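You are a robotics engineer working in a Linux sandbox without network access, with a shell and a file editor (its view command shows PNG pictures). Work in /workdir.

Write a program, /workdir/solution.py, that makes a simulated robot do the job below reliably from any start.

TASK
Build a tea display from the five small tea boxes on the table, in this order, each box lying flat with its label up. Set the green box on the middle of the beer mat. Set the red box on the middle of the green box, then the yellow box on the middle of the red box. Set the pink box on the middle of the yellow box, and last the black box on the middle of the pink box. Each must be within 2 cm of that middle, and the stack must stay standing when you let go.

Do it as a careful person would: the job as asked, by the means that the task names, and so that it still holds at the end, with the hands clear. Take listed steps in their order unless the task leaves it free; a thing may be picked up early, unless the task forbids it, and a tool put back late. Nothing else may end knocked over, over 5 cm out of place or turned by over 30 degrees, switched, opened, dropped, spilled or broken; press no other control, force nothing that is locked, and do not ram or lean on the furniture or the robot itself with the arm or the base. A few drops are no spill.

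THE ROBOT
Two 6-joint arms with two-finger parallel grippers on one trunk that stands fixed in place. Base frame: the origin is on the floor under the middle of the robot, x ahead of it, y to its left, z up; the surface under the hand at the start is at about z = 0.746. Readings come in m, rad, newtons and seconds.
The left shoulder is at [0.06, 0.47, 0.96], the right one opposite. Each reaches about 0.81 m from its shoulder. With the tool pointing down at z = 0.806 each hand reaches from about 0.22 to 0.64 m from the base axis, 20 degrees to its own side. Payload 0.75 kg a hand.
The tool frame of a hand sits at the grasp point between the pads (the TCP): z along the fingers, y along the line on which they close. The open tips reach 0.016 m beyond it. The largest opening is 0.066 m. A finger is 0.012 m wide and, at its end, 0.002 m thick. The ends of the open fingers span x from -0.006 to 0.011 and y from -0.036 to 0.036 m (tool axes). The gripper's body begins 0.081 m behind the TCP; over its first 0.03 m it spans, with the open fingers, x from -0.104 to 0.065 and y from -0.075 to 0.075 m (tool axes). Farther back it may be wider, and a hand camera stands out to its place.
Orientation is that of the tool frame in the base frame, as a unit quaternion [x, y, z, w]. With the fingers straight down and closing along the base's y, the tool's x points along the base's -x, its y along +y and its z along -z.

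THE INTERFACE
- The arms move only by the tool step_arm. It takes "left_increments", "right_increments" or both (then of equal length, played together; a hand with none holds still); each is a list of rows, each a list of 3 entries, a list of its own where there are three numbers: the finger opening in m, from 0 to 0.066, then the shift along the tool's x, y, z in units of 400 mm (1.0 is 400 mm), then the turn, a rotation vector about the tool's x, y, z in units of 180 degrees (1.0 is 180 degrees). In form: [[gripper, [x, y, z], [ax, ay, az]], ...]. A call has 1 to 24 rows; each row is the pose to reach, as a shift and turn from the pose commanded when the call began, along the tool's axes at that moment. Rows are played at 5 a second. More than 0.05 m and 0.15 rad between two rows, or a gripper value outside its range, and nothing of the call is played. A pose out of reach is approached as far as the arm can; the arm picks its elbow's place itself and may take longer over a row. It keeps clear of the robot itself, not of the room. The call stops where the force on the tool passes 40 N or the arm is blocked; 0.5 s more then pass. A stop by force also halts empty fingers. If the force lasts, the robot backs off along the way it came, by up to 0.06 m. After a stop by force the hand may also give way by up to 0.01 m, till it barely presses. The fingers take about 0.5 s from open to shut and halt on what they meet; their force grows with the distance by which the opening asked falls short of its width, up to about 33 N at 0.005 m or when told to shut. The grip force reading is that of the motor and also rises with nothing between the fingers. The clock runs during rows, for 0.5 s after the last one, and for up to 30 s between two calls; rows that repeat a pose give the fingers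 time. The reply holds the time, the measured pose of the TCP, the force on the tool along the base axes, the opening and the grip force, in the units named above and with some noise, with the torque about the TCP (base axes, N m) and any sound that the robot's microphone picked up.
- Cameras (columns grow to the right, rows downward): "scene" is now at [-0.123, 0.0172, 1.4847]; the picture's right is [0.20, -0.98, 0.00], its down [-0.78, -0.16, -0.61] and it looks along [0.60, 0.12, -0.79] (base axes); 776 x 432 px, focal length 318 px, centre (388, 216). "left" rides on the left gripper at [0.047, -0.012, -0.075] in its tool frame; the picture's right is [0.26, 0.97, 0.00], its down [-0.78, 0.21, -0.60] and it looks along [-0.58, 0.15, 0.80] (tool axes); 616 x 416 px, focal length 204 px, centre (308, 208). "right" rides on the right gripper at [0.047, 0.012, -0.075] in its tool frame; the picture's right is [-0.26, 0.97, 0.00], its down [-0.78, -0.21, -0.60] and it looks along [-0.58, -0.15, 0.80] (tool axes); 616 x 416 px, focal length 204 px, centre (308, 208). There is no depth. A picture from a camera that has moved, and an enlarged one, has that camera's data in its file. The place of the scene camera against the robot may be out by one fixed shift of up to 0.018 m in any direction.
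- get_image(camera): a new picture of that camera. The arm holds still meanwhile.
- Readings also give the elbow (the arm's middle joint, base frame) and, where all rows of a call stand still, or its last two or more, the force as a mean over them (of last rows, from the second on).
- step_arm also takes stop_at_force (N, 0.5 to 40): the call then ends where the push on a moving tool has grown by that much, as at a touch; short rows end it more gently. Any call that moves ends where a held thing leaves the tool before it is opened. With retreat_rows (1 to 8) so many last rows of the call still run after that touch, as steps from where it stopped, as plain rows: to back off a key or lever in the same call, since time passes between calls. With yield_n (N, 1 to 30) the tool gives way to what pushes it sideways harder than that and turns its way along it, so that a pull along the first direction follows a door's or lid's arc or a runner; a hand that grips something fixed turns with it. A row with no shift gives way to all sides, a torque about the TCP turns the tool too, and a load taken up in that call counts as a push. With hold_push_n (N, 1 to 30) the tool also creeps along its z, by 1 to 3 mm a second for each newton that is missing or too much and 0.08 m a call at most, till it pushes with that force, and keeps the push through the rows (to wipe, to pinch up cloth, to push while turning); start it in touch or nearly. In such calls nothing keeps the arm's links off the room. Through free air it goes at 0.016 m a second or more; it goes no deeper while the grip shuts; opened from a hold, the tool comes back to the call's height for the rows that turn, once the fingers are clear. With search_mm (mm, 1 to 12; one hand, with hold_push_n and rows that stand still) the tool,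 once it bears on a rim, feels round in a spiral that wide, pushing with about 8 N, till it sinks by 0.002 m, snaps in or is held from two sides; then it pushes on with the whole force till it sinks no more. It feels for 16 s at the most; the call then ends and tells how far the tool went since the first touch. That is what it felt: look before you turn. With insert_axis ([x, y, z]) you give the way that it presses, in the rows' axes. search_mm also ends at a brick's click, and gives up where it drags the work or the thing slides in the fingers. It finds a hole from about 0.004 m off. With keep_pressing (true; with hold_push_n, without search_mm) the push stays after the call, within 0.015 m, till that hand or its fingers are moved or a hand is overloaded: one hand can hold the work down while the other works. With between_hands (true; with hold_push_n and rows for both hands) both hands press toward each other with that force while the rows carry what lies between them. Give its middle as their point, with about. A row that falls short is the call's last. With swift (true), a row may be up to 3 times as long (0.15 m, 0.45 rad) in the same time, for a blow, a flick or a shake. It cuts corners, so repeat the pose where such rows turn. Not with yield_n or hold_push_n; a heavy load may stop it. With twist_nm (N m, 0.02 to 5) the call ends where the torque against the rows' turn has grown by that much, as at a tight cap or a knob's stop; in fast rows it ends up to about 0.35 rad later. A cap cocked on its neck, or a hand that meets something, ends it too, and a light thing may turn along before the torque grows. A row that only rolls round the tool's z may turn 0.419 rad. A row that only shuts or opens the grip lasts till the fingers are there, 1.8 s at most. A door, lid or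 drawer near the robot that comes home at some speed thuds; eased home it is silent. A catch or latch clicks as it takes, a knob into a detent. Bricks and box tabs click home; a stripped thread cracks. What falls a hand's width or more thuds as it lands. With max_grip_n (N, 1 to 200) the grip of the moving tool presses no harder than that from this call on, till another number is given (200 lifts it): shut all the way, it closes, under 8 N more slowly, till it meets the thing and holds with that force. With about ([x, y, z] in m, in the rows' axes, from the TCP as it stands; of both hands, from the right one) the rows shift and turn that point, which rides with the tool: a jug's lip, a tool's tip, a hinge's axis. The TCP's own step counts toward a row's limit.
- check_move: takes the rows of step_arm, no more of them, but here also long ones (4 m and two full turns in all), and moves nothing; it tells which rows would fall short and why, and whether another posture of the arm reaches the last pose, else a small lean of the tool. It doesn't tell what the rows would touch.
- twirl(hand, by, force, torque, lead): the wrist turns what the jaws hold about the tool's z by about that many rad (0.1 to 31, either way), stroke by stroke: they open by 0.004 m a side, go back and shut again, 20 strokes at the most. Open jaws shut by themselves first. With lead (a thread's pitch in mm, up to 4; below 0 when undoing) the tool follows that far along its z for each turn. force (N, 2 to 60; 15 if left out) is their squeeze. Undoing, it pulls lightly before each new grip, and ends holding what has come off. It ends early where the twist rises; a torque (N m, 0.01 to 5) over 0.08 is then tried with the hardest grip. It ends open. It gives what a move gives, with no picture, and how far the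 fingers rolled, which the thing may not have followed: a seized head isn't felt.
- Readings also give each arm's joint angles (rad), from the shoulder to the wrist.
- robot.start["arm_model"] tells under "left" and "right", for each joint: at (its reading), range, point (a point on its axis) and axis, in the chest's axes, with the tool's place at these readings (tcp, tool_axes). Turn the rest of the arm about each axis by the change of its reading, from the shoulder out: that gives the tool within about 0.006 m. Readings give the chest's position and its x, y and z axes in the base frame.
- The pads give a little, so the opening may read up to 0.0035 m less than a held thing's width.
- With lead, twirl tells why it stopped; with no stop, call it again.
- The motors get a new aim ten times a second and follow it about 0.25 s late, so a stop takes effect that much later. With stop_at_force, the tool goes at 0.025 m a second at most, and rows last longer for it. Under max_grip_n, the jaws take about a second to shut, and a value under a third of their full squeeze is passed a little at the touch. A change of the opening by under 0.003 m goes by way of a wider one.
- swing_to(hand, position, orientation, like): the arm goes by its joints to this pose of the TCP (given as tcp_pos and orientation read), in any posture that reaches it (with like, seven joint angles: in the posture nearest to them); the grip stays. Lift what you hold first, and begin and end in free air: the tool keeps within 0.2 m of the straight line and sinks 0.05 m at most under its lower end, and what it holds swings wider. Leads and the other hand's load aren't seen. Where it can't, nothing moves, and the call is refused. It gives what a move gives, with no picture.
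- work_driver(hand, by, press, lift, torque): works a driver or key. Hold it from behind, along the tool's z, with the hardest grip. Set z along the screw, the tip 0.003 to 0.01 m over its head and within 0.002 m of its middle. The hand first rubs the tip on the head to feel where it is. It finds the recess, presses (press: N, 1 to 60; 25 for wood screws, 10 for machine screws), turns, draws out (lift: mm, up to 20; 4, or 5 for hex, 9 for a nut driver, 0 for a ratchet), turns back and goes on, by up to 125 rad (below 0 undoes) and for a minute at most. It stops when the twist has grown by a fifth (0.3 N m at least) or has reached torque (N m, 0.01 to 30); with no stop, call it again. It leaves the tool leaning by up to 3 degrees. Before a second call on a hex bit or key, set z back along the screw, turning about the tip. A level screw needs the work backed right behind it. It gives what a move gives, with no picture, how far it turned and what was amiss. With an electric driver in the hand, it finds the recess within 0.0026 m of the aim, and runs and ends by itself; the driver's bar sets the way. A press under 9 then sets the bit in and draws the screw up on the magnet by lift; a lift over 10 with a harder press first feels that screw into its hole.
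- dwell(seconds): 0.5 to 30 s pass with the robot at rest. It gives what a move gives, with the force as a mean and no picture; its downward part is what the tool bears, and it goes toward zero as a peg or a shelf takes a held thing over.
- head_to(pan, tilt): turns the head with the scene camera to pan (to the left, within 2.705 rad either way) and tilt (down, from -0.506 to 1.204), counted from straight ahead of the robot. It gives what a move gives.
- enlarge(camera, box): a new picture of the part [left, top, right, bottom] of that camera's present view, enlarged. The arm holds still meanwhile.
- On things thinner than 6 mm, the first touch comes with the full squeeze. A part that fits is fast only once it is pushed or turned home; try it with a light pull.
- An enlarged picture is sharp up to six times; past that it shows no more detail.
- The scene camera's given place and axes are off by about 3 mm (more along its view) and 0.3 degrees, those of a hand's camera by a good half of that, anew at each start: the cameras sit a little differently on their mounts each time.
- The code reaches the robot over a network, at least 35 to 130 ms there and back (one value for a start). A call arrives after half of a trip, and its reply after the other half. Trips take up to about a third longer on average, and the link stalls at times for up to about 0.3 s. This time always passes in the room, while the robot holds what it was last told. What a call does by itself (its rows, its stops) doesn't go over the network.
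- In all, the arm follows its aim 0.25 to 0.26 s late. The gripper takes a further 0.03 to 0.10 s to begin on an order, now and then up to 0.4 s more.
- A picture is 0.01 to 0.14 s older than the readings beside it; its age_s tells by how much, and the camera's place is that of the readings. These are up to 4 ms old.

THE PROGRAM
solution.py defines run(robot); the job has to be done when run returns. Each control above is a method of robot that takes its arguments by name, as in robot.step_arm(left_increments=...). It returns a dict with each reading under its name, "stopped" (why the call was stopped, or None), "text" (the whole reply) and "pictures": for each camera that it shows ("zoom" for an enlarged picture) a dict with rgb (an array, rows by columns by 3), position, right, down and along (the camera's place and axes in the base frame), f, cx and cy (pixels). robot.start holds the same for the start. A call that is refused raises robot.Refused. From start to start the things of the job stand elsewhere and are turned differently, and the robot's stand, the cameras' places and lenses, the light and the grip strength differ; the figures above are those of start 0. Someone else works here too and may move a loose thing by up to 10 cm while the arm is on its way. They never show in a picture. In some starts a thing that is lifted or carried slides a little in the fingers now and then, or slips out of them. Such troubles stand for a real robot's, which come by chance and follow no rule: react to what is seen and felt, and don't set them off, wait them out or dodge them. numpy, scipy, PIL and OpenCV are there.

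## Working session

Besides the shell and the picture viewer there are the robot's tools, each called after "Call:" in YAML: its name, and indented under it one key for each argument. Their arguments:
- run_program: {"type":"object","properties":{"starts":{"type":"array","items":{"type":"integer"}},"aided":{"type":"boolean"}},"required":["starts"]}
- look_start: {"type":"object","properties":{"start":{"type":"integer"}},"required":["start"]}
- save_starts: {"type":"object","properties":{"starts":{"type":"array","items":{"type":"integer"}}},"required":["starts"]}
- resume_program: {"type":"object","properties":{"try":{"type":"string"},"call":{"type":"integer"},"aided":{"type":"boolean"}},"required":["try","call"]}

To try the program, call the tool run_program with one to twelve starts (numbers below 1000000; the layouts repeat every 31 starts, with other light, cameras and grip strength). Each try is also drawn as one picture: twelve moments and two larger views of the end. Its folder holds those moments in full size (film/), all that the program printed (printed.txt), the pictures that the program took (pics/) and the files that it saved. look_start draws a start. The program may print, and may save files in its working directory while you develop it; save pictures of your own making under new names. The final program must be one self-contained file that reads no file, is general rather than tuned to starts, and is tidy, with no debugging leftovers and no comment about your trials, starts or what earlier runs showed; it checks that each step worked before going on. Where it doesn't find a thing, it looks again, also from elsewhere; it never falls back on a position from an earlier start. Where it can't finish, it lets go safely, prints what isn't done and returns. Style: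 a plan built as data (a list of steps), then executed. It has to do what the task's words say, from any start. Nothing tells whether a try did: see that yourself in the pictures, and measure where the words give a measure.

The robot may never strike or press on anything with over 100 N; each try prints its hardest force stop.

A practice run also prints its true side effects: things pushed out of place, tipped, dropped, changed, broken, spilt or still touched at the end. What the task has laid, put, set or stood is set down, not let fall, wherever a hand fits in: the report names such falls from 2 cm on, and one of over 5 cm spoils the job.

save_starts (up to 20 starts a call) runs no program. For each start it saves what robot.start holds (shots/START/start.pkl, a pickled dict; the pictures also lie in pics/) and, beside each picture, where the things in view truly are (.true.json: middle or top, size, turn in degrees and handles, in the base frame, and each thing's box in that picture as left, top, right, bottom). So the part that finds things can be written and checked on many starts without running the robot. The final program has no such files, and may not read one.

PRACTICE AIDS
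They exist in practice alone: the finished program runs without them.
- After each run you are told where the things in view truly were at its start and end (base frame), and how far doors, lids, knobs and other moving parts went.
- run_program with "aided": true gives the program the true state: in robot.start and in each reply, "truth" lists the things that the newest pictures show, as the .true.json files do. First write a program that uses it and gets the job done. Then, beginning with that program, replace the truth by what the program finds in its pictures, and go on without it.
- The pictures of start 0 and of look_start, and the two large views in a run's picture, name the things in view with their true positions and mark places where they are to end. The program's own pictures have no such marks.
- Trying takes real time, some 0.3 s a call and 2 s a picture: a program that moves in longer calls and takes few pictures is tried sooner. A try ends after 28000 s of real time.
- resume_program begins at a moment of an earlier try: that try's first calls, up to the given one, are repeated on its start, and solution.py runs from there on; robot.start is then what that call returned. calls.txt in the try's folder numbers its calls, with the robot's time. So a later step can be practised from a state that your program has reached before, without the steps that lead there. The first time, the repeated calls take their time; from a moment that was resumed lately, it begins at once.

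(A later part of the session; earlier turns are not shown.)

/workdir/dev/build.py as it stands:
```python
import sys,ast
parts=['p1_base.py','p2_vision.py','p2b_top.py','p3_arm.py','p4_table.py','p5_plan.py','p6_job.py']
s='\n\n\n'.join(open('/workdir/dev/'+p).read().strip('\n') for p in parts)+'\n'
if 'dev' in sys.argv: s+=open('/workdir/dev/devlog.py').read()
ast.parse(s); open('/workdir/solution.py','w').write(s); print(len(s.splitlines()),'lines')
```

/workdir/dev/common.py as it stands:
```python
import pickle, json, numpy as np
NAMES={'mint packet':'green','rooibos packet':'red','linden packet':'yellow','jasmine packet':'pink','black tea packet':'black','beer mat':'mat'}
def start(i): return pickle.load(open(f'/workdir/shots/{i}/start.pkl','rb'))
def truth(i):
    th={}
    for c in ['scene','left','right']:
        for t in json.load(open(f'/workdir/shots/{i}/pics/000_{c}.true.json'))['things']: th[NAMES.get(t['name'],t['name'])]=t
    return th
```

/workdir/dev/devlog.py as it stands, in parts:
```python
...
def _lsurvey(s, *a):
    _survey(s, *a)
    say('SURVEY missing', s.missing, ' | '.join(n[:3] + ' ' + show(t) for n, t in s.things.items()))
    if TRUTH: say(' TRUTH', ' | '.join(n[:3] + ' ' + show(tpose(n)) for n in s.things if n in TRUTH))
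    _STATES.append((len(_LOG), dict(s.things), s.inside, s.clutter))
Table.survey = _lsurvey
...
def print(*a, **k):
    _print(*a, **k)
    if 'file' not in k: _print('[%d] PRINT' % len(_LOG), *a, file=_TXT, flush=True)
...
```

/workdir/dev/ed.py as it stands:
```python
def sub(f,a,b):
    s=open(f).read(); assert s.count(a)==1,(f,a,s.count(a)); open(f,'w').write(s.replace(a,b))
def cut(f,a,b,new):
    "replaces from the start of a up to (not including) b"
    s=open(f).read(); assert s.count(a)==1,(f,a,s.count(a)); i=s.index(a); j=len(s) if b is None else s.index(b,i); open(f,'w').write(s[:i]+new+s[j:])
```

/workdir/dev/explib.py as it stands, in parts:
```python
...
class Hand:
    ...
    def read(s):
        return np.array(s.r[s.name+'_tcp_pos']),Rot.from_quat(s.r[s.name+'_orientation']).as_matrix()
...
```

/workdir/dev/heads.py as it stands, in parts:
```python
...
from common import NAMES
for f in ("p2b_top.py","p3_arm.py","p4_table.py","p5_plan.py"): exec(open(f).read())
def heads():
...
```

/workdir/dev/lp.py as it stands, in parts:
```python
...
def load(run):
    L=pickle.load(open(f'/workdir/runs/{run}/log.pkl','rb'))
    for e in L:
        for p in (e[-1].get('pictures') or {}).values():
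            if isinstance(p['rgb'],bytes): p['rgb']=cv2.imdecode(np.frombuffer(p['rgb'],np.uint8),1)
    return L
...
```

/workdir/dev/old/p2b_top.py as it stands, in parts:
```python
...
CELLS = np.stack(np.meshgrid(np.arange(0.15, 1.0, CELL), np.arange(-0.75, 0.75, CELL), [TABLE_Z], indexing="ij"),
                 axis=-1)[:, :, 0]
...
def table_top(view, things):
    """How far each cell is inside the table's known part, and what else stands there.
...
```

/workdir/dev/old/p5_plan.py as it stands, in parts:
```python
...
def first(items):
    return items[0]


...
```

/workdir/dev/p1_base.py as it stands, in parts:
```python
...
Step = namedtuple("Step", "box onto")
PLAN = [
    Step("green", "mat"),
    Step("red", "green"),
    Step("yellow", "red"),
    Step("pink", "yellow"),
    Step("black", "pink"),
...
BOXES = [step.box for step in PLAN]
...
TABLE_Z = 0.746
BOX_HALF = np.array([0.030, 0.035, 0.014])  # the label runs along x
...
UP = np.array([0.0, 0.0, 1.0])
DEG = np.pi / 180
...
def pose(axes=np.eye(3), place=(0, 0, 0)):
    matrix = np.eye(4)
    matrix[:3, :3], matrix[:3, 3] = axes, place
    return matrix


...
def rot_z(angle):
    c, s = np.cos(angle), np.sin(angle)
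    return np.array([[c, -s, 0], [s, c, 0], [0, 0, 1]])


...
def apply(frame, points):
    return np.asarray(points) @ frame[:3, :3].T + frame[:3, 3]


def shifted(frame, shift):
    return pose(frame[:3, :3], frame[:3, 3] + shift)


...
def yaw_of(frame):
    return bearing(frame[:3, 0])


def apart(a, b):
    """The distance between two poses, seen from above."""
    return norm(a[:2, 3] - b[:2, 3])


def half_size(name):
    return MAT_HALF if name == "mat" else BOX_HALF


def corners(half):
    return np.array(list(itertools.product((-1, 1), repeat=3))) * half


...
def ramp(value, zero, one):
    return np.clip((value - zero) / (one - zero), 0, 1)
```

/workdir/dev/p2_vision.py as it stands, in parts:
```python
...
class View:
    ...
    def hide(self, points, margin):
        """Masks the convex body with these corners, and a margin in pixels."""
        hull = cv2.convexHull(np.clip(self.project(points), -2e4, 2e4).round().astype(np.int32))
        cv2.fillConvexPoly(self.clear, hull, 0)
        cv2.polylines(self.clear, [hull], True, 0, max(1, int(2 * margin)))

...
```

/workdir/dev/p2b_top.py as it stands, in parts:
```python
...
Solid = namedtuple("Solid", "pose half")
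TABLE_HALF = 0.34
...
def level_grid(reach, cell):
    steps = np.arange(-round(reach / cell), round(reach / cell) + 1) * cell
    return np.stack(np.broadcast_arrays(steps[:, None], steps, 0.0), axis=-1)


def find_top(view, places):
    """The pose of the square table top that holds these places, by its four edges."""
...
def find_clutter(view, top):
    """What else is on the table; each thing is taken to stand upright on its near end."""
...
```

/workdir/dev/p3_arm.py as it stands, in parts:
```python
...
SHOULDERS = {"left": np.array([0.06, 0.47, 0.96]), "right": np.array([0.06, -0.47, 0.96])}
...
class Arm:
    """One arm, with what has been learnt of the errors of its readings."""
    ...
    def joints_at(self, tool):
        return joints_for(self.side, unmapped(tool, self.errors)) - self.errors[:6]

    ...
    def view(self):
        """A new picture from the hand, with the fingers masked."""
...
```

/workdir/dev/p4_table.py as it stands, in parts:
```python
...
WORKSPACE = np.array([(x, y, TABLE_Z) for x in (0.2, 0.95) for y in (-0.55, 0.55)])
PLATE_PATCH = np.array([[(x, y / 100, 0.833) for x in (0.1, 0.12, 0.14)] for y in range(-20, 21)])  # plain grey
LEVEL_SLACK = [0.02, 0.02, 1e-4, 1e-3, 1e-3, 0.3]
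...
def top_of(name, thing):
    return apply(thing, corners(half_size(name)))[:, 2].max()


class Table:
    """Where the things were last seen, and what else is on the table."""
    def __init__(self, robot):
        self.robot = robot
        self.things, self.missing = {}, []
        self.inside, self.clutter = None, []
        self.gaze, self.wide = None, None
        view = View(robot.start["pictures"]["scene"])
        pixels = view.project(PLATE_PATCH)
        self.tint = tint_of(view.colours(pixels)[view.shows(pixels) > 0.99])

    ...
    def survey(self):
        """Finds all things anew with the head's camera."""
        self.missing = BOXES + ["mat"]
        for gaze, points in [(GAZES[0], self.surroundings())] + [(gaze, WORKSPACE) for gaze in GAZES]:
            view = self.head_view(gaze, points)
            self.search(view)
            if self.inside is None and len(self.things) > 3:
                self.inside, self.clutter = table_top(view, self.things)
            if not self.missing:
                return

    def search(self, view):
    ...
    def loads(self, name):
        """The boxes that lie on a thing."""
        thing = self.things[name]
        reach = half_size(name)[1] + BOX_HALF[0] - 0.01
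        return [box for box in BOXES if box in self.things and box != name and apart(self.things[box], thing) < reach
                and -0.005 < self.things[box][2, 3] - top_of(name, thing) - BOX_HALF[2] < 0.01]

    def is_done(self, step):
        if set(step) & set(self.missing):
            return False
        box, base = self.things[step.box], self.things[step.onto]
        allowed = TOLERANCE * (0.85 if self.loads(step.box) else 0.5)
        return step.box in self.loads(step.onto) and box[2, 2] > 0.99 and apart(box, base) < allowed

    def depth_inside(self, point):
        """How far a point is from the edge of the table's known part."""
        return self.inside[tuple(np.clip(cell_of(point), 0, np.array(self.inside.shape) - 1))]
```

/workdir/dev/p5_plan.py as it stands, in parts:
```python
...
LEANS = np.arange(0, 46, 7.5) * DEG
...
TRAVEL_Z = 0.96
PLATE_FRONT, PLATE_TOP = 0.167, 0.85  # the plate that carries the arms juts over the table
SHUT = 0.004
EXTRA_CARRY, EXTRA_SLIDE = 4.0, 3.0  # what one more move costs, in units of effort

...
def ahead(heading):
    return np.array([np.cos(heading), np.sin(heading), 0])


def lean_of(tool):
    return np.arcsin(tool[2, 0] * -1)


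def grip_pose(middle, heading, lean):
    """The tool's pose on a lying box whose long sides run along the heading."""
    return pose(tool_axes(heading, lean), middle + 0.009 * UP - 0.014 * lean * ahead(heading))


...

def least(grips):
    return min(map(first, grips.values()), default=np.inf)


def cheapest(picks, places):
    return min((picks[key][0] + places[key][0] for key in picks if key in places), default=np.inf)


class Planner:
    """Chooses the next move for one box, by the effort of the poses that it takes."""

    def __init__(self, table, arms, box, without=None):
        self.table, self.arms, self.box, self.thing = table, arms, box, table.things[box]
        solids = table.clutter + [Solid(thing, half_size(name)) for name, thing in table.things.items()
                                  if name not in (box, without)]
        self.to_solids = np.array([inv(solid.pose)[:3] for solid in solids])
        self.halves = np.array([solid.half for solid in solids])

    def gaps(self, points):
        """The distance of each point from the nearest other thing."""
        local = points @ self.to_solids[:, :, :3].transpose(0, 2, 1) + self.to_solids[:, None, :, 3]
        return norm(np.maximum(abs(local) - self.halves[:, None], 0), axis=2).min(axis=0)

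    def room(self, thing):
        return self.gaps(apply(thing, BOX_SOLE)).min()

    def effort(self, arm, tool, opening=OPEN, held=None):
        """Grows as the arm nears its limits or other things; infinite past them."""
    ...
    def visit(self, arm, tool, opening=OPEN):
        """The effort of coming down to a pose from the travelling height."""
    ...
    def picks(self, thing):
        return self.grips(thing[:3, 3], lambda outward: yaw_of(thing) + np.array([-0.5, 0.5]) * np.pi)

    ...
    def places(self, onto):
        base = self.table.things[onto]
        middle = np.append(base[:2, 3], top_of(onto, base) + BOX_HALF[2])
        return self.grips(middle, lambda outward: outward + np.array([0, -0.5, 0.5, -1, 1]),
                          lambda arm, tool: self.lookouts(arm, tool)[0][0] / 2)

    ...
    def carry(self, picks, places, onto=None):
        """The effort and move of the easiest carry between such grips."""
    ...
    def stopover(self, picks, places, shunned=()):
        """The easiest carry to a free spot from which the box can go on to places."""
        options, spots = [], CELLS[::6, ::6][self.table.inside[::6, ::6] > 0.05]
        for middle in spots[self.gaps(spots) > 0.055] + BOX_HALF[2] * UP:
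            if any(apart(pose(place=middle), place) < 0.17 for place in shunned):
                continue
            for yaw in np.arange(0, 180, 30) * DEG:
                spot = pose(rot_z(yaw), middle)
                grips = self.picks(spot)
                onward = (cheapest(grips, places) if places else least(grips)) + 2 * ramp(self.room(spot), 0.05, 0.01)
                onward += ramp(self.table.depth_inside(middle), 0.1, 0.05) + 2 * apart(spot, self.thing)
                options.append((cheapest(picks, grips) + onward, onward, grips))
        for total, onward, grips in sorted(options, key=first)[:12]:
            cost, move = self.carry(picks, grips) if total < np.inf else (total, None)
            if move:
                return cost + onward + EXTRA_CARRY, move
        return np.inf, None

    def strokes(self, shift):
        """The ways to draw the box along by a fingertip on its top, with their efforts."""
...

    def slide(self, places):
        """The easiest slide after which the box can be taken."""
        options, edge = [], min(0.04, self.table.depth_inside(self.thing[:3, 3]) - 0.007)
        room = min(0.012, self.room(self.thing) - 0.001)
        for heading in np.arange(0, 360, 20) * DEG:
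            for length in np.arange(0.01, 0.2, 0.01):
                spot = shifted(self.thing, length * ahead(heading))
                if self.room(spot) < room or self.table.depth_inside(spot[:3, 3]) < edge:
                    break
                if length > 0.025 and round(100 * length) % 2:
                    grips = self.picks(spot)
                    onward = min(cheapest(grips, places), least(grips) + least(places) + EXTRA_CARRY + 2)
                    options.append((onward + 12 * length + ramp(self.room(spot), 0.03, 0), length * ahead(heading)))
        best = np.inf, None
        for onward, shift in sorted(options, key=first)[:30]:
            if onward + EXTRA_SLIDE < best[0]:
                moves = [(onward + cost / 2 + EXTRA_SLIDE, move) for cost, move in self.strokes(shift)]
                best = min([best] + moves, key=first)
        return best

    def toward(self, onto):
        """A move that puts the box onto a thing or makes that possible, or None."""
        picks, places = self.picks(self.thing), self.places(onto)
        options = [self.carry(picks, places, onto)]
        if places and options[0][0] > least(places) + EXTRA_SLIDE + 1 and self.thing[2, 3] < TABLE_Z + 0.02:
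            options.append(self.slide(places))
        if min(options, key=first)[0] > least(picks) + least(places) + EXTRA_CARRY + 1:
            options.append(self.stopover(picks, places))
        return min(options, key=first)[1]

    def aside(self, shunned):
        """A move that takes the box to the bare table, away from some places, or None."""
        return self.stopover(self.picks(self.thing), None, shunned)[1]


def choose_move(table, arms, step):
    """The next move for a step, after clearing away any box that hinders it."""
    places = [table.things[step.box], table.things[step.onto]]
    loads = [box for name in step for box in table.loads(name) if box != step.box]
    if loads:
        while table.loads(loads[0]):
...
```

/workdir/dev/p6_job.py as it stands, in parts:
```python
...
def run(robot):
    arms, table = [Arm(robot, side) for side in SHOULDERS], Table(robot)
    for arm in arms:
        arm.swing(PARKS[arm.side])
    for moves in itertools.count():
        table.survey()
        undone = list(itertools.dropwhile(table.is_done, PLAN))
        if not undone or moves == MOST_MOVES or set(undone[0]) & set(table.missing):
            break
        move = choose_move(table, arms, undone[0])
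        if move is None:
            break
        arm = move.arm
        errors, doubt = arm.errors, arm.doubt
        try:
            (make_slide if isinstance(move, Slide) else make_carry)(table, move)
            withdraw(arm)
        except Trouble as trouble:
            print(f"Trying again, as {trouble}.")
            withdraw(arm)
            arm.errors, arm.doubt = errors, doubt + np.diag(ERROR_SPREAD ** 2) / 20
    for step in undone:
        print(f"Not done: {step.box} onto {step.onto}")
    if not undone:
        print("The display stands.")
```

View /workdir/dev/a.png

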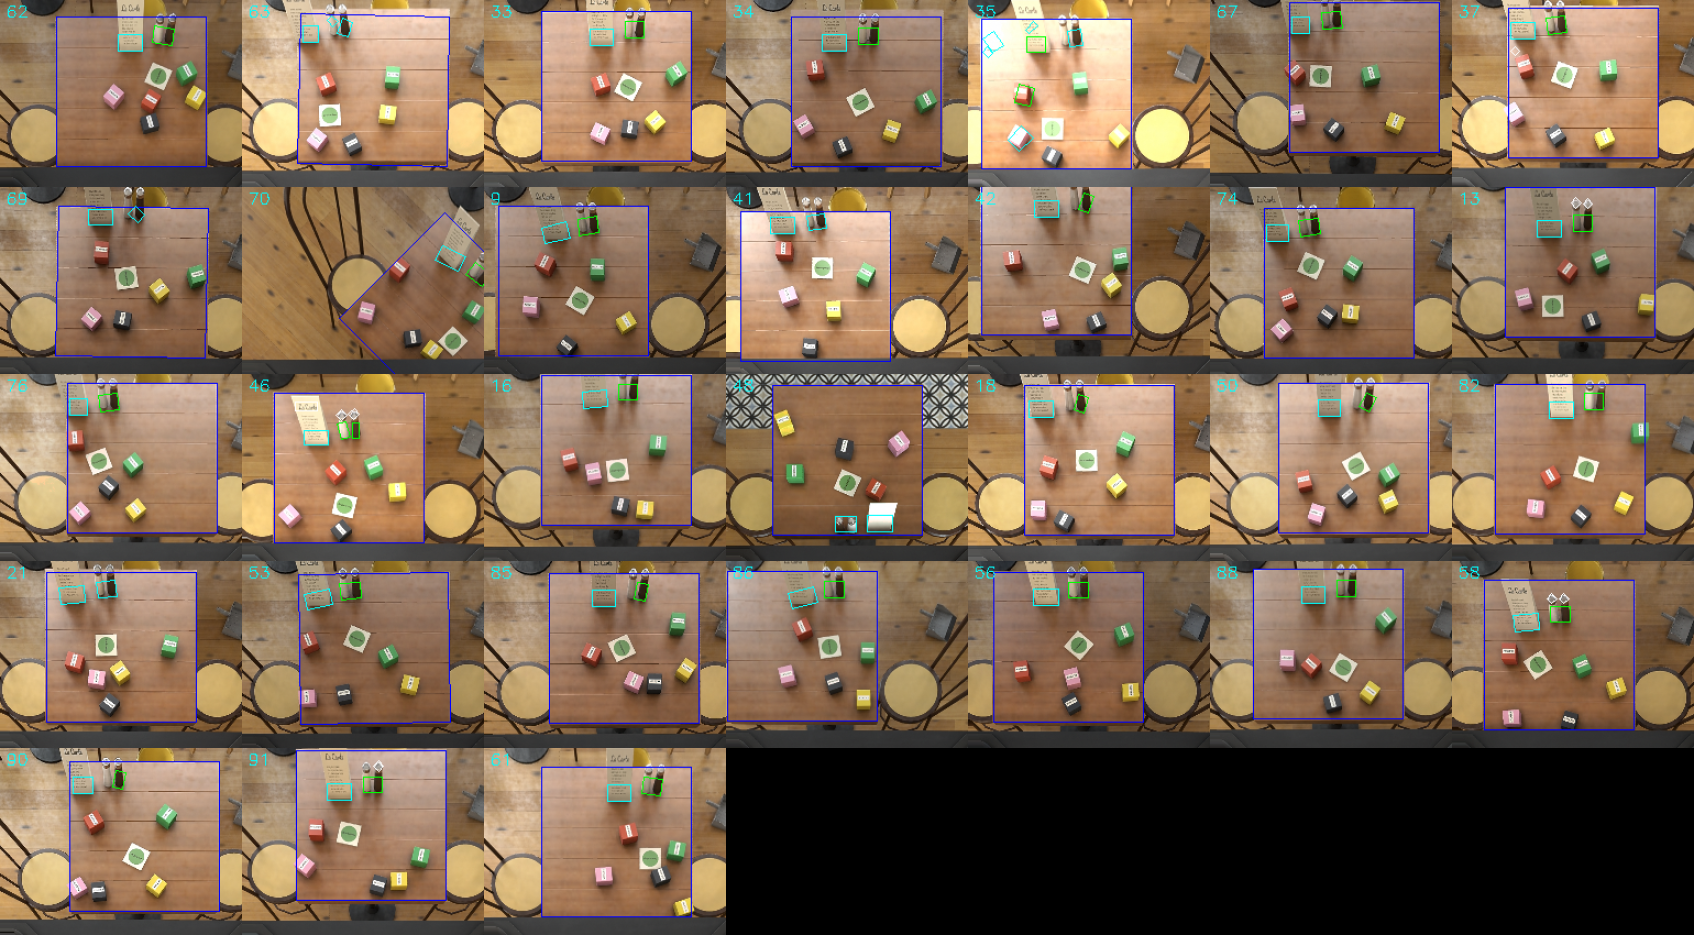

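```bash
cd /workdir/dev; python3 - <<'E'
from ed import *
sub('p4_table.py',"        self.inside, self.clutter = None, []\n","        self.top, self.clutter, self.charted = None, [], 2\n")
sub('p4_table.py','''            if self.inside is None and len(self.things) > 3:
                self.inside, self.clutter = table_top(view, self.things)
            if not self.missing:
                return
''','''            if len(self.things) > self.charted:
                self.chart(view)
            if not self.missing:
                return

    def chart(self, view):
        """Finds the table's edges and what stands on it beside the known things."""
        view.hide(PLATE, 3)
        for name, thing in self.things.items():
            view.hide(apply(thing, corners(half_size(name) + 0.004)), 2)
        self.top = find_top(view, np.array([thing[:3, 3] for thing in self.things.values()]))
        self.clutter, self.charted = find_clutter(view, self.top), len(self.things)
''')
cut('p4_table.py','    def depth_inside',None,'''    def depth_inside(self, points):
        """How far points are from the table's edge, or from the plate that juts over it."""
        return np.minimum(TABLE_HALF - abs(apply(inv(self.top), points)[..., :2]).max(axis=-1),
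                          points[..., 0] - PLATE_FRONT - 0.04)
''')
sub('p4_table.py',"PLATE_PATCH =",'''PLATE_FRONT, PLATE_TOP = 0.167, 0.85  # the plate that carries the arms
PLATE = np.array([(x, y, 0.835) for x in (0.02, PLATE_FRONT) for y in (-0.7, 0.7)])
PLATE_PATCH =''')
sub('p5_plan.py',"PLATE_FRONT, PLATE_TOP = 0.167, 0.85  # the plate that carries the arms juts over the table\n","")
sub('p5_plan.py','''        options, spots = [], CELLS[::6, ::6][self.table.inside[::6, ::6] > 0.05]
        for middle in spots[self.gaps(spots) > 0.055] + BOX_HALF[2] * UP:
''','''        options, spots = [], apply(self.table.top, level_grid(TABLE_HALF, 0.03)).reshape(-1, 3)
        free = (self.table.depth_inside(spots) > 0.055) & (self.gaps(spots) > 0.055)
        for grips in filter(None, (picks, places)):
            free &= np.any([norm(spots - SHOULDERS[arm.side], axis=1) < 0.72 for arm, _ in grips], axis=0)
        for middle in spots[free & bool(picks)] + BOX_HALF[2] * UP:
''')
sub('devlog.py',"s.inside, s.clutter","s.top, s.clutter")
E
cat > simplan.py <<'E'
import sys,time,pickle,numpy as np
for f in ('p1_base.py','p2_vision.py','p2b_top.py','p3_arm.py','p4_table.py','p5_plan.py'): exec(open(f).read())
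from common import start,truth
class R: pass
W=pickle.load(open('worlds.pkl','rb'))
def world(i,rng=None):
    r=R(); r.start=start(i); T=truth(i); tb=Table(r)
    tb.things={n:pose(rot_z(T[n]['yaw']*DEG),T[n]['centre']) for n in BOXES+['mat']}
    tb.top=W[i%31][0]
    tb.clutter=[Solid(*c) for c in W[i%31][1] if min(apart(c[0],t) for t in tb.things.values())>.06]
    return tb,[Arm(r,s) for s in SHOULDERS]
def sim(i,rng=None,who=None):
    tb,arms=world(i); out=[]; t0=time.time(); tm=0
    if rng is not None and who is None: who=rng.choice(BOXES)
    for k in range(25):
        todo=[s for s in PLAN if not tb.is_done(s)]
        if not todo: break
        s=todo[0]
        if who==s.box:
            for _ in range(100):
                c=shifted(tb.things[who],rng.uniform(.05,.1)*ahead(rng.uniform(0,7)))
                if tb.depth_inside(c[:3,3])>0.035 and min(apart(c,t) for n,t in tb.things.items() if n!=who)>.09: tb.things[who]=c; out.append('~'+who); break
            who=None
        t1=time.time(); m=choose_move(tb,arms,s); tm=max(tm,time.time()-t1)
        if m is None:
            p=tb.things[s.box][:3,3]; out.append('STUCK '+s.box+str(np.round(p[:2],2))+'r=%.3f'%min(norm((p-S)[:2]) for S in SHOULDERS.values())+str(np.round(tb.things['mat'][:2,3],2))); break
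        s=Step(m.box,None)
        if isinstance(m,Slide):
            d=m.end[:3,3]-m.start[:3,3]; tb.things[s.box]=shifted(tb.things[s.box],.9*d); out.append('%s:S%s%d/%d(%.2f)'%(s.box[0],m.arm.side[0],100*norm(d)+.5,lean_of(m.start)/DEG+.5,m.arm.joints_at(m.start)[2]))
        else:
            tb.things[s.box]=m.release@inv(m.grip)@tb.things[s.box]
            out.append('%s:%s%s%d(%.2f,%.2f)'%(s.box[0],'C' if m.onto else 'T',m.arm.side[0],lean_of(m.grip)/DEG+.5,m.arm.joints_at(m.grip)[2],m.arm.joints_at(m.release)[2]))
    print(i,'%.1f/%.1f'%(tm,time.time()-t0),' '.join(out),flush=True)
if __name__=='__main__':
    for i in range(31): sim(i,np.random.default_rng(i+100*int(sys.argv[1])) if len(sys.argv)>1 else None)
E
export OMP_NUM_THREADS=1 OPENBLAS_NUM_THREADS=1; timeout 570 python3 simplan.py
```

```text
0 2.7/3.0 g:Sr5/24(1.28) g:Cr30(0.85,1.01) r:Cr30(0.96,1.01) y:Cr30(1.84,1.00) p:Tl15(1.06,1.45) p:Cr30(1.12,0.98) b:Cr38(1.60,1.15)
1 1.7/2.2 g:Sr13/39(1.06) g:Cl45(0.93,1.76) r:Cl15(1.05,1.73) y:Cl45(0.92,2.05) p:Cl0(2.05,1.40) b:Cl0(1.60,1.37)
2 3.3/4.9 g:Sr5/24(1.23) g:Cr38(0.99,1.06) r:Tl38(0.93,1.23) r:Cr38(0.98,1.06) y:Tr0(1.53,1.60) y:Cr38(2.02,1.06) p:Cr38(1.40,1.04) b:Cr38(1.77,1.01)
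3 0.5/0.8 g:Cr30(1.50,1.14) r:Sl5/24(0.89) r:Cl38(1.01,1.10) y:Cr30(1.83,1.13) p:Cl38(1.93,1.08) b:Cr30(1.25,1.08)
4 0.1/0.3 g:Cl38(0.98,2.03) r:Cl0(1.40,1.79) y:Cl23(1.11,2.08) p:Cl0(2.25,1.75) b:Cl0(2.20,1.72)
5 1.2/1.8 g:Sr17/33(0.99) g:Cl38(0.91,0.90) r:Sl7/24(1.02) r:Cl38(0.97,0.91) y:Sr15/0(1.66) y:Cl38(0.74,0.91) p:Cl45(1.93,1.08) b:Cl45(1.14,1.06)
6 0.4/0.6 g:Sr17/33(0.93) g:Cl38(0.90,0.99) r:Cl38(1.18,0.99) y:Cl30(1.26,0.75) p:Cl38(2.05,0.97) b:Cl38(1.59,0.94)
7 5.0/12.9 g:Tr0(1.12,1.63) g:Cl38(1.10,0.93) r:Cl45(0.96,1.08) y:Tr7(1.15,1.73) y:Cl38(1.10,1.09) p:Tl0(1.75,1.72) p:Cl38(2.10,1.08) b:Cl38(1.65,1.05)
8 0.3/0.7 g:Cr0(2.08,2.44) r:Sr9/24(1.01) r:Cr7(0.98,2.48) y:Cr0(2.36,2.41) p:Cr38(0.76,2.57) b:Cr0(1.96,2.34)
9 0.1/0.3 g:Cl38(1.02,1.64) r:Cl23(0.92,1.71) y:Cl15(1.17,1.58) p:Cl0(1.98,1.28) b:Cl0(2.22,1.24)
10 0.5/1.1 g:Cl45(0.78,1.29) r:Sl9/24(1.02) r:Cl30(0.96,1.04) y:Cl30(1.70,1.03) p:Cl30(1.92,1.13) b:Sl5/0(2.14) b:Cl30(2.31,1.10)
11 0.8/1.4 g:Tr45(0.97,0.99) g:Cl30(1.47,0.98) r:Cl30(1.01,0.98) y:Sr13/33(1.14) y:Cl30(0.85,0.97) p:Cl30(2.14,0.94) b:Cl30(1.74,0.90)
12 4.6/5.2 g:Sr9/33(0.91) g:Cl38(1.04,1.02) r:Cl30(1.80,0.99) y:Cl30(1.09,0.98) p:Tl0(2.10,2.04) p:Cl38(2.40,1.16) b:Cl30(1.74,0.92)
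13 0.5/1.0 g:Cr45(1.10,0.98) r:Sl5/33(0.99) r:Cr38(0.83,0.79) y:Cr38(2.21,0.78) p:Cl0(1.60,1.22) b:Cl15(1.07,1.52)
14 0.3/0.3 g:Cl38(0.97,0.99) STUCK red[0.66 0.24]r=0.642[0.58 0.14]
15 0.1/0.3 g:Cr30(0.91,0.92) r:Cl0(1.01,1.51) y:Cr38(1.66,1.11) p:Cl0(2.33,1.47) b:Cl0(1.91,1.44)
16 0.5/0.6 g:Sr5/24(0.94) g:Cr30(0.94,0.89) r:Cl38(1.36,1.00) y:Cr38(2.04,1.09) p:Cl38(1.26,0.98) b:Cl38(1.33,0.95)
17 0.5/1.5 g:Cl15(1.47,1.06) r:Sr3/12(1.21) r:Cr30(1.53,0.87) y:Cl45(0.74,1.52) p:Sr9/24(0.85) p:Cr38(0.85,1.06) STUCK black[0.64 0.06]r=0.705[0.5  0.05]
18 2.6/5.0 g:Sr7/33(0.89) g:Tr38(0.93,1.39) g:Cl30(1.54,0.90) r:Cl30(1.68,0.90) y:Tr7(1.12,1.20) y:Cl38(1.11,1.09) p:Cl38(2.43,1.08) b:Cl38(1.99,1.05)
19 2.0/2.7 g:Cr30(1.16,1.11) r:Sl3/0(1.22) r:Cl45(1.78,0.80) y:Sr7/0(1.72) y:Cr38(2.26,1.13) p:Cl45(2.15,0.80) b:Cr30(1.54,1.04)
20 0.3/0.5 g:Sr11/33(1.02) g:Cr30(0.87,0.99) r:Cl38(1.70,0.89) y:Cr30(1.89,0.98) p:Cl38(2.09,0.87) b:Cr38(1.18,1.13)
21 1.9/2.2 g:Tr23(1.07,1.60) g:Cl30(1.05,1.15) r:Cl30(1.43,1.15) y:Cl30(0.82,1.14) p:Cl30(1.68,1.12) b:Cl23(1.98,0.85)
22 1.1/1.2 g:Cl45(0.81,0.87) r:Cl38(1.37,0.90) y:Sr7/0(1.46) y:Cl45(0.95,0.89) p:Cl38(2.30,0.88) b:Cl45(1.86,1.06)
23 0.8/0.9 g:Cr38(1.12,0.97) r:Sl7/24(1.14) r:Cr38(0.93,0.97) y:Cr38(1.93,0.97) p:Cr38(1.82,0.95) b:Cr38(1.98,0.92)
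24 0.2/0.4 g:Sr9/24(0.86) g:Cl30(0.94,1.23) r:Cl30(0.92,1.23) y:Cl23(1.16,1.03) p:Cl38(2.20,1.24) b:Cl30(1.54,1.06)
25 0.4/0.5 g:Sr15/33(0.85) g:Cl38(0.98,1.08) r:Cl38(2.23,1.09) y:Cl38(0.94,1.09) p:Cl30(1.59,1.03) b:Cl30(1.76,0.99)
26 0.3/0.7 g:Sr11/33(0.97) g:Cr30(0.96,1.26) r:Cl23(1.56,0.89) y:Cl38(0.94,1.13) p:Cl30(1.80,1.07) b:Cr23(1.31,1.00)
27 0.8/1.1 g:Sl7/24(1.09) g:Cl15(0.97,1.55) r:Cl0(1.34,1.22) y:Cl38(0.81,1.82) p:Cl0(2.44,1.17) b:Cl0(1.62,1.13)
28 0.1/0.3 g:Cr45(0.98,1.33) r:Cl30(0.90,1.06) y:Cr23(1.92,1.01) p:Cl30(2.42,1.03) b:Cl30(2.02,1.00)
29 1.3/1.5 g:Tr30(1.75,1.05) g:Cl30(1.21,1.05) r:Cl30(1.42,1.05) y:Cl38(0.96,1.08) p:Cl30(1.82,1.02) b:Cl30(1.32,0.98)
30 0.3/0.7 g:Cr0(1.45,1.22) r:Sr9/33(1.07) r:Cr38(0.86,1.56) y:Cr23(2.53,1.67) p:Cr23(0.99,1.65) b:Cr45(1.84,1.87)
```

```bash
cd /workdir/dev; cat > d14.py <<'E'
from simplan import *
tb,arms=world(14)
for n,t in tb.things.items(): print(n,np.round(t[:3,3],3),round(yaw_of(t)/DEG))
print([(np.round(c.pose[:2,3],2),np.round(c.half,3)) for c in tb.clutter], tb.depth_inside(tb.things['red'][:3,3]))
m=choose_move(tb,arms,PLAN[0]); tb.things['green']=m.release@inv(m.grip)@tb.things['green']
P=Planner(tb,arms,'red'); print(P.room(P.thing))
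print('picks',{(k[0].side,round(k[1]/DEG)):round(v[0],2) for k,v in P.picks(P.thing).items()})
print('places',{(k[0].side,round(k[1]/DEG)):round(v[0],2) for k,v in P.places('green').items()})
for lean in LEANS:
  for h in (-.5,.5):
    g=grip_pose(P.thing[:3,3],yaw_of(P.thing)+h*np.pi,lean); print(round(lean/DEG),h,np.round(arms[0].joints_at(g),2),P.effort(arms[0],g),P.visit(arms[0],g))
E
python3 d14.py
```

```text
green [ 0.554 -0.011  0.76 ] -140
red [0.66  0.242 0.76 ] 5
yellow [ 0.354 -0.022  0.76 ] 39
pink [0.34  0.222 0.76 ] 42
black [0.454 0.096 0.76 ] 50
mat [0.583 0.142 0.747] -69
[(array([0.85, 0.24]), array([0.04 , 0.037, 0.15 ])), (array([0.87, 0.1 ]), array([0.037, 0.043, 0.064]))] 0.049203818930806
0.02173732946307015
picks {}
places {('left', 15): np.float64(0.78), ('left', 22): np.float64(0.52), ('left', 30): np.float64(0.58), ('left', 38): np.float64(0.8), ('left', 45): np.float64(0.78)}
0 -0.5 [-0.36  1.36  0.2   0.    1.58  1.12] inf inf
0 0.5 [-0.36  1.36  0.2   0.    1.58 -2.02] inf inf
7 -0.5 [-0.32  1.36  0.2  -0.12  1.53  1.16] inf inf
7 0.5 [-0.4   1.36  0.2   0.12  1.64 -2.05] inf inf
15 -0.5 [-0.28  1.37  0.2  -0.24  1.48  1.21] inf inf
15 0.5 [-0.44  1.37  0.2   0.23  1.7  -2.08] inf inf
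22 -0.5 [-0.24  1.39  0.2  -0.37  1.44  1.27] inf inf
22 0.5 [-0.47  1.38  0.2   0.34  1.77 -2.1 ] inf inf
30 -0.5 [-0.2   1.31  0.38 -0.52  1.32  1.38] inf inf
30 0.5 [-0.5   1.4   0.2   0.44  1.83 -2.11] inf inf
38 -0.5 [-0.16  1.27  0.53 -0.67  1.24  1.51] inf inf
38 0.5 [-0.53  1.42  0.2   0.55  1.89 -2.11] inf inf
45 -0.5 [-0.13  1.26  0.6  -0.83  1.22  1.63] inf inf
45 0.5 [-0.55  1.44  0.2   0.66  1.95 -2.1 ] inf inf
```

```bash
cd /workdir/dev; cp p5_plan.py old/p5_v2.py; python3 - <<'E'
from ed import *
cut('p5_plan.py','    def __init__(self, table, arms, box, without=None):','        self.to_solids','''    def __init__(self, table, arms, box, things):
        """Of the things, box is to be moved and the others are to be kept clear of."""
        self.table, self.arms, self.box, self.thing = table, arms, box, table.things[box]
        solids = table.clutter + [Solid(thing, half_size(name)) for name, thing in things.items() if name != box]
''')
cut('p5_plan.py','    def slide(self, places):',None,'''    def slide(self, places):
        """The easiest slide after which the box can be taken."""
        options, lies_low = [], self.thing[2, 3] < TABLE_Z + 0.02
        edge = min(0.03, self.table.depth_inside(self.thing[:3, 3]) - 0.005)
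        room = min(0.005, self.room(self.thing) - 0.001)
        for degrees in range(0, 360 * lies_low, 10):
            tightness = 0
            for centimetres in range(1, 20):
                shift = centimetres / 100 * ahead(degrees * DEG)
                spot = shifted(self.thing, shift)
                gap, depth = self.room(spot), self.table.depth_inside(spot[:3, 3])
                if gap < room or depth < edge:
                    break
                tightness = max(tightness, ramp(gap, 0.02, 0) + ramp(depth, 0.05, 0.03))
                if centimetres > 2 and (centimetres + degrees // 10) % 2:
                    grips = self.picks(spot)
                    onward = min(cheapest(grips, places), least(grips) + least(places, 0) + EXTRA_CARRY + 2)
                    options.append((onward + 12 * norm(shift) + ramp(gap, 0.03, 0) + tightness, shift))
        best = np.inf, None
        for onward, shift in sorted(options, key=first)[:40]:
            if onward + EXTRA_SLIDE < best[0]:
                moves = [(onward + cost / 2 + EXTRA_SLIDE, move) for cost, move in self.strokes(shift)]
                best = min([best] + moves, key=first)
        return best

    def toward(self, onto):
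        """A move that puts the box onto a thing or makes that possible, or None."""
        picks, places = self.picks(self.thing), self.places(onto)
        if not places:
            return None
        options = [self.carry(picks, places, onto)]
        if options[0][0] > least(places) + EXTRA_SLIDE + 1:
            options.append(self.slide(places))
        if min(options, key=first)[0] > least(picks) + least(places) + EXTRA_CARRY + 1:
            options.append(self.stopover(picks, places))
        return min(options, key=first)[1]

    def aside(self, shunned):
        """A move that takes the box to the bare table, away from some places, or leads to that."""
        return self.stopover(self.picks(self.thing), {}, shunned)[1] or self.slide({})[1]

    def is_hemmed_in(self):
        return not self.picks(self.thing) and self.slide({})[1] is None


def clear_away(table, arms, box, shunned):
    """A move toward taking a box away, which begins with what lies on it; or None."""
    while table.loads(box):
        box = table.loads(box)[0]
    return Planner(table, arms, box, table.things).aside(shunned)


def moves_for(table, arms, steps):
    """Possible moves toward the first of these steps, the most fitting first."""
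    step, things = steps[0], table.things
    base = things[step.onto]
    for box in table.loads(step.box) + table.loads(step.onto):
        if box != step.box:
            yield clear_away(table, arms, box, [base])
            return
    future = dict(things)
    for earlier, later in zip(steps, steps[1:]):
        below = future[earlier.onto]
        future[earlier.box] = pose(place=(*below[:2, 3], top_of(earlier.onto, below) + BOX_HALF[2]))
        if later.box in things and Planner(table, arms, later.box, future).is_hemmed_in():
            yield clear_away(table, arms, later.box, [base])
    yield Planner(table, arms, step.box, things).toward(step.onto)
    others = sorted(set(things) - {step.box, "mat"}, key=lambda box: (-things[box][2, 3] // 0.02,
                                                                      apart(things[box], things[step.box])))[::-1]
    for count in (1, 2, 3):
        for gone in itertools.combinations(others, count):
            rest = {name: things[name] for name in things if name not in gone}
            if Planner(table, arms, step.box, rest).toward(step.onto):
                for box in gone:
                    yield clear_away(table, arms, box, [base, things[step.box], things[box]])
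''')
sub('p5_plan.py','''def least(grips):
    return min(map(first, grips.values()), default=np.inf)''','''def least(grips, default=np.inf):
    return min(map(first, grips.values()), default=default)''')
cut('p5_plan.py','    others = sorted(set','    for count in','''    others = sorted(set(things) - {step.box, "mat"},
                    key=lambda box: apart(things[box], things[step.box]) + 20 * things[box][2, 3])
''')
sub('p6_job.py',"move = choose_move(table, arms, undone[0])","move = choose_move(table, arms, undone)")
open('p5_plan.py','a').write('''

def choose_move(table, arms, steps):
    return next(filter(None, moves_for(table, arms, steps)), None)
''')
sub('simplan.py',"choose_move(tb,arms,s)","choose_move(tb,arms,todo)")
sub('simplan.py',"todo=[s for s in PLAN if not tb.is_done(s)]","todo=list(itertools.dropwhile(tb.is_done,PLAN))")
E
export OMP_NUM_THREADS=1 OPENBLAS_NUM_THREADS=1; (timeout 570 python3 simplan.py 1 > s1.txt &) ; timeout 570 python3 simplan.py | sed 's/([0-9.,]*)//g'; sleep 5; echo; grep -E "STUCK|Error" s1.txt; wc -l s1.txt
```

```text
0 3.0/3.5 g:Sr6/24 g:Cr30 r:Cr30 y:Cr30 p:Tl15 p:Cr30 b:Cr38
1 2.0/2.5 g:Sr16/33 g:Cl30 r:Cl15 y:Cl45 p:Cl0 b:Cl0
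2 3.5/5.9 g:Sr4/24 g:Cr38 r:Tl38 r:Cr38 y:Tr0 y:Cr38 p:Cr38 b:Cr38
3 1.1/2.3 g:Cr30 r:Sl4/24 r:Cl38 y:Cr30 p:Cl38 b:Cr30
4 0.1/0.5 g:Cl38 r:Cl0 y:Cl23 p:Cl0 b:Cl0
5 2.6/4.3 g:Sr16/33 g:Cl45 r:Sl7/24 r:Cl38 y:Sr16/0 y:Cl38 p:Cl45 b:Cl45
6 1.2/1.5 g:Sr16/33 g:Cl45 r:Cl38 y:Cl30 p:Cl38 b:Cl38
7 5.5/15.3 g:Tr0 g:Cl38 r:Cl45 y:Tr7 y:Cl38 p:Tl0 p:Cl38 b:Cl38
8 1.0/2.2 g:Cr0 r:Sr9/24 r:Cr7 y:Cr0 p:Cr38 b:Cr0
9 0.1/0.4 g:Cl38 r:Cl23 y:Cl15 p:Cl0 b:Cl0
10 1.0/2.9 g:Cl45 r:Sl8/24 r:Cl30 y:Cl30 p:Cl30 b:Sl4/0 b:Cl30
11 1.3/2.2 g:Tr45 g:Cl30 r:Cl30 y:Sr13/33 y:Cl30 p:Cl30 b:Cl30
12 5.2/6.5 g:Sr10/33 g:Cl30 r:Cl30 y:Cl30 p:Tl0 p:Cl38 b:Cl30
13 1.0/2.2 g:Cr45 r:Sl6/33 r:Cr38 y:Cr38 p:Cl0 b:Cl15
14 0.2/0.7 g:Cl38 r:Sl5/24 r:Cl30 y:Cl23 p:Cl15 b:Cl23
15 0.1/0.5 g:Cr30 r:Cl0 y:Cr38 p:Cl0 b:Cl0
16 0.9/1.1 g:Sr5/24 g:Cr30 r:Cl38 y:Cr38 p:Cl38 b:Cl38
17 2.1/7.9 b:Sl10/39 g:Cl15 r:Sr3/12 r:Cr30 y:Cl45 p:Sr10/24 p:Cr38 b:Cr45
18 3.8/7.5 g:Sr6/33 g:Tr45 g:Cl30 r:Cl30 y:Tr7 y:Cl38 p:Cl38 b:Cl38
19 2.8/4.2 g:Cr30 r:Sl3/0 r:Cl45 y:Sr7/0 y:Cr38 p:Cl45 b:Cr30
20 0.6/1.0 g:Sr10/33 g:Cr30 r:Cl38 y:Cr30 p:Cl38 b:Cr38
21 2.3/2.6 g:Tr23 g:Cl30 r:Cl30 y:Cl30 p:Cl30 b:Cl23
22 1.9/2.1 g:Cl45 r:Cl38 y:Sr8/0 y:Cl38 p:Cl38 b:Cl45
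23 1.4/2.9 g:Cr38 r:Sl7/24 r:Cr38 y:Cr38 p:Cr38 b:Cr38
24 0.4/0.6 g:Sr8/33 g:Cl30 r:Cl30 y:Cl23 p:Cl38 b:Cl30
25 0.6/0.9 g:Sr16/33 g:Cl38 r:Cl38 y:Cl38 p:Cl30 b:Cl30
26 0.7/1.0 g:Sr13/33 g:Cr23 r:Cl23 y:Cl38 p:Cl30 b:Cr23
27 1.6/2.0 g:Sl7/24 g:Cl15 r:Cl0 y:Cl38 p:Cl0 b:Cl0
28 0.1/0.2 g:Cr45 r:Cl30 y:Cr23 p:Cl30 b:Cl30
29 1.8/2.1 g:Tr30 g:Cl30 r:Cl30 y:Cl38 p:Cl30 b:Cl30
30 0.8/1.7 g:Cr0 r:Sr10/33 r:Cr30 y:Cr23 p:Cr23 b:Cr45

31 s1.txt
```

```bash
cd /workdir/dev; python3 build.py dev; export OMP_NUM_THREADS=1 OPENBLAS_NUM_THREADS=1; (for s in 2 3 4 5 6 7; do nice python3 simplan.py $s > s$s.txt 2>&1; done > /dev/null 2>&1 &)
```

```text
1310 lines
```

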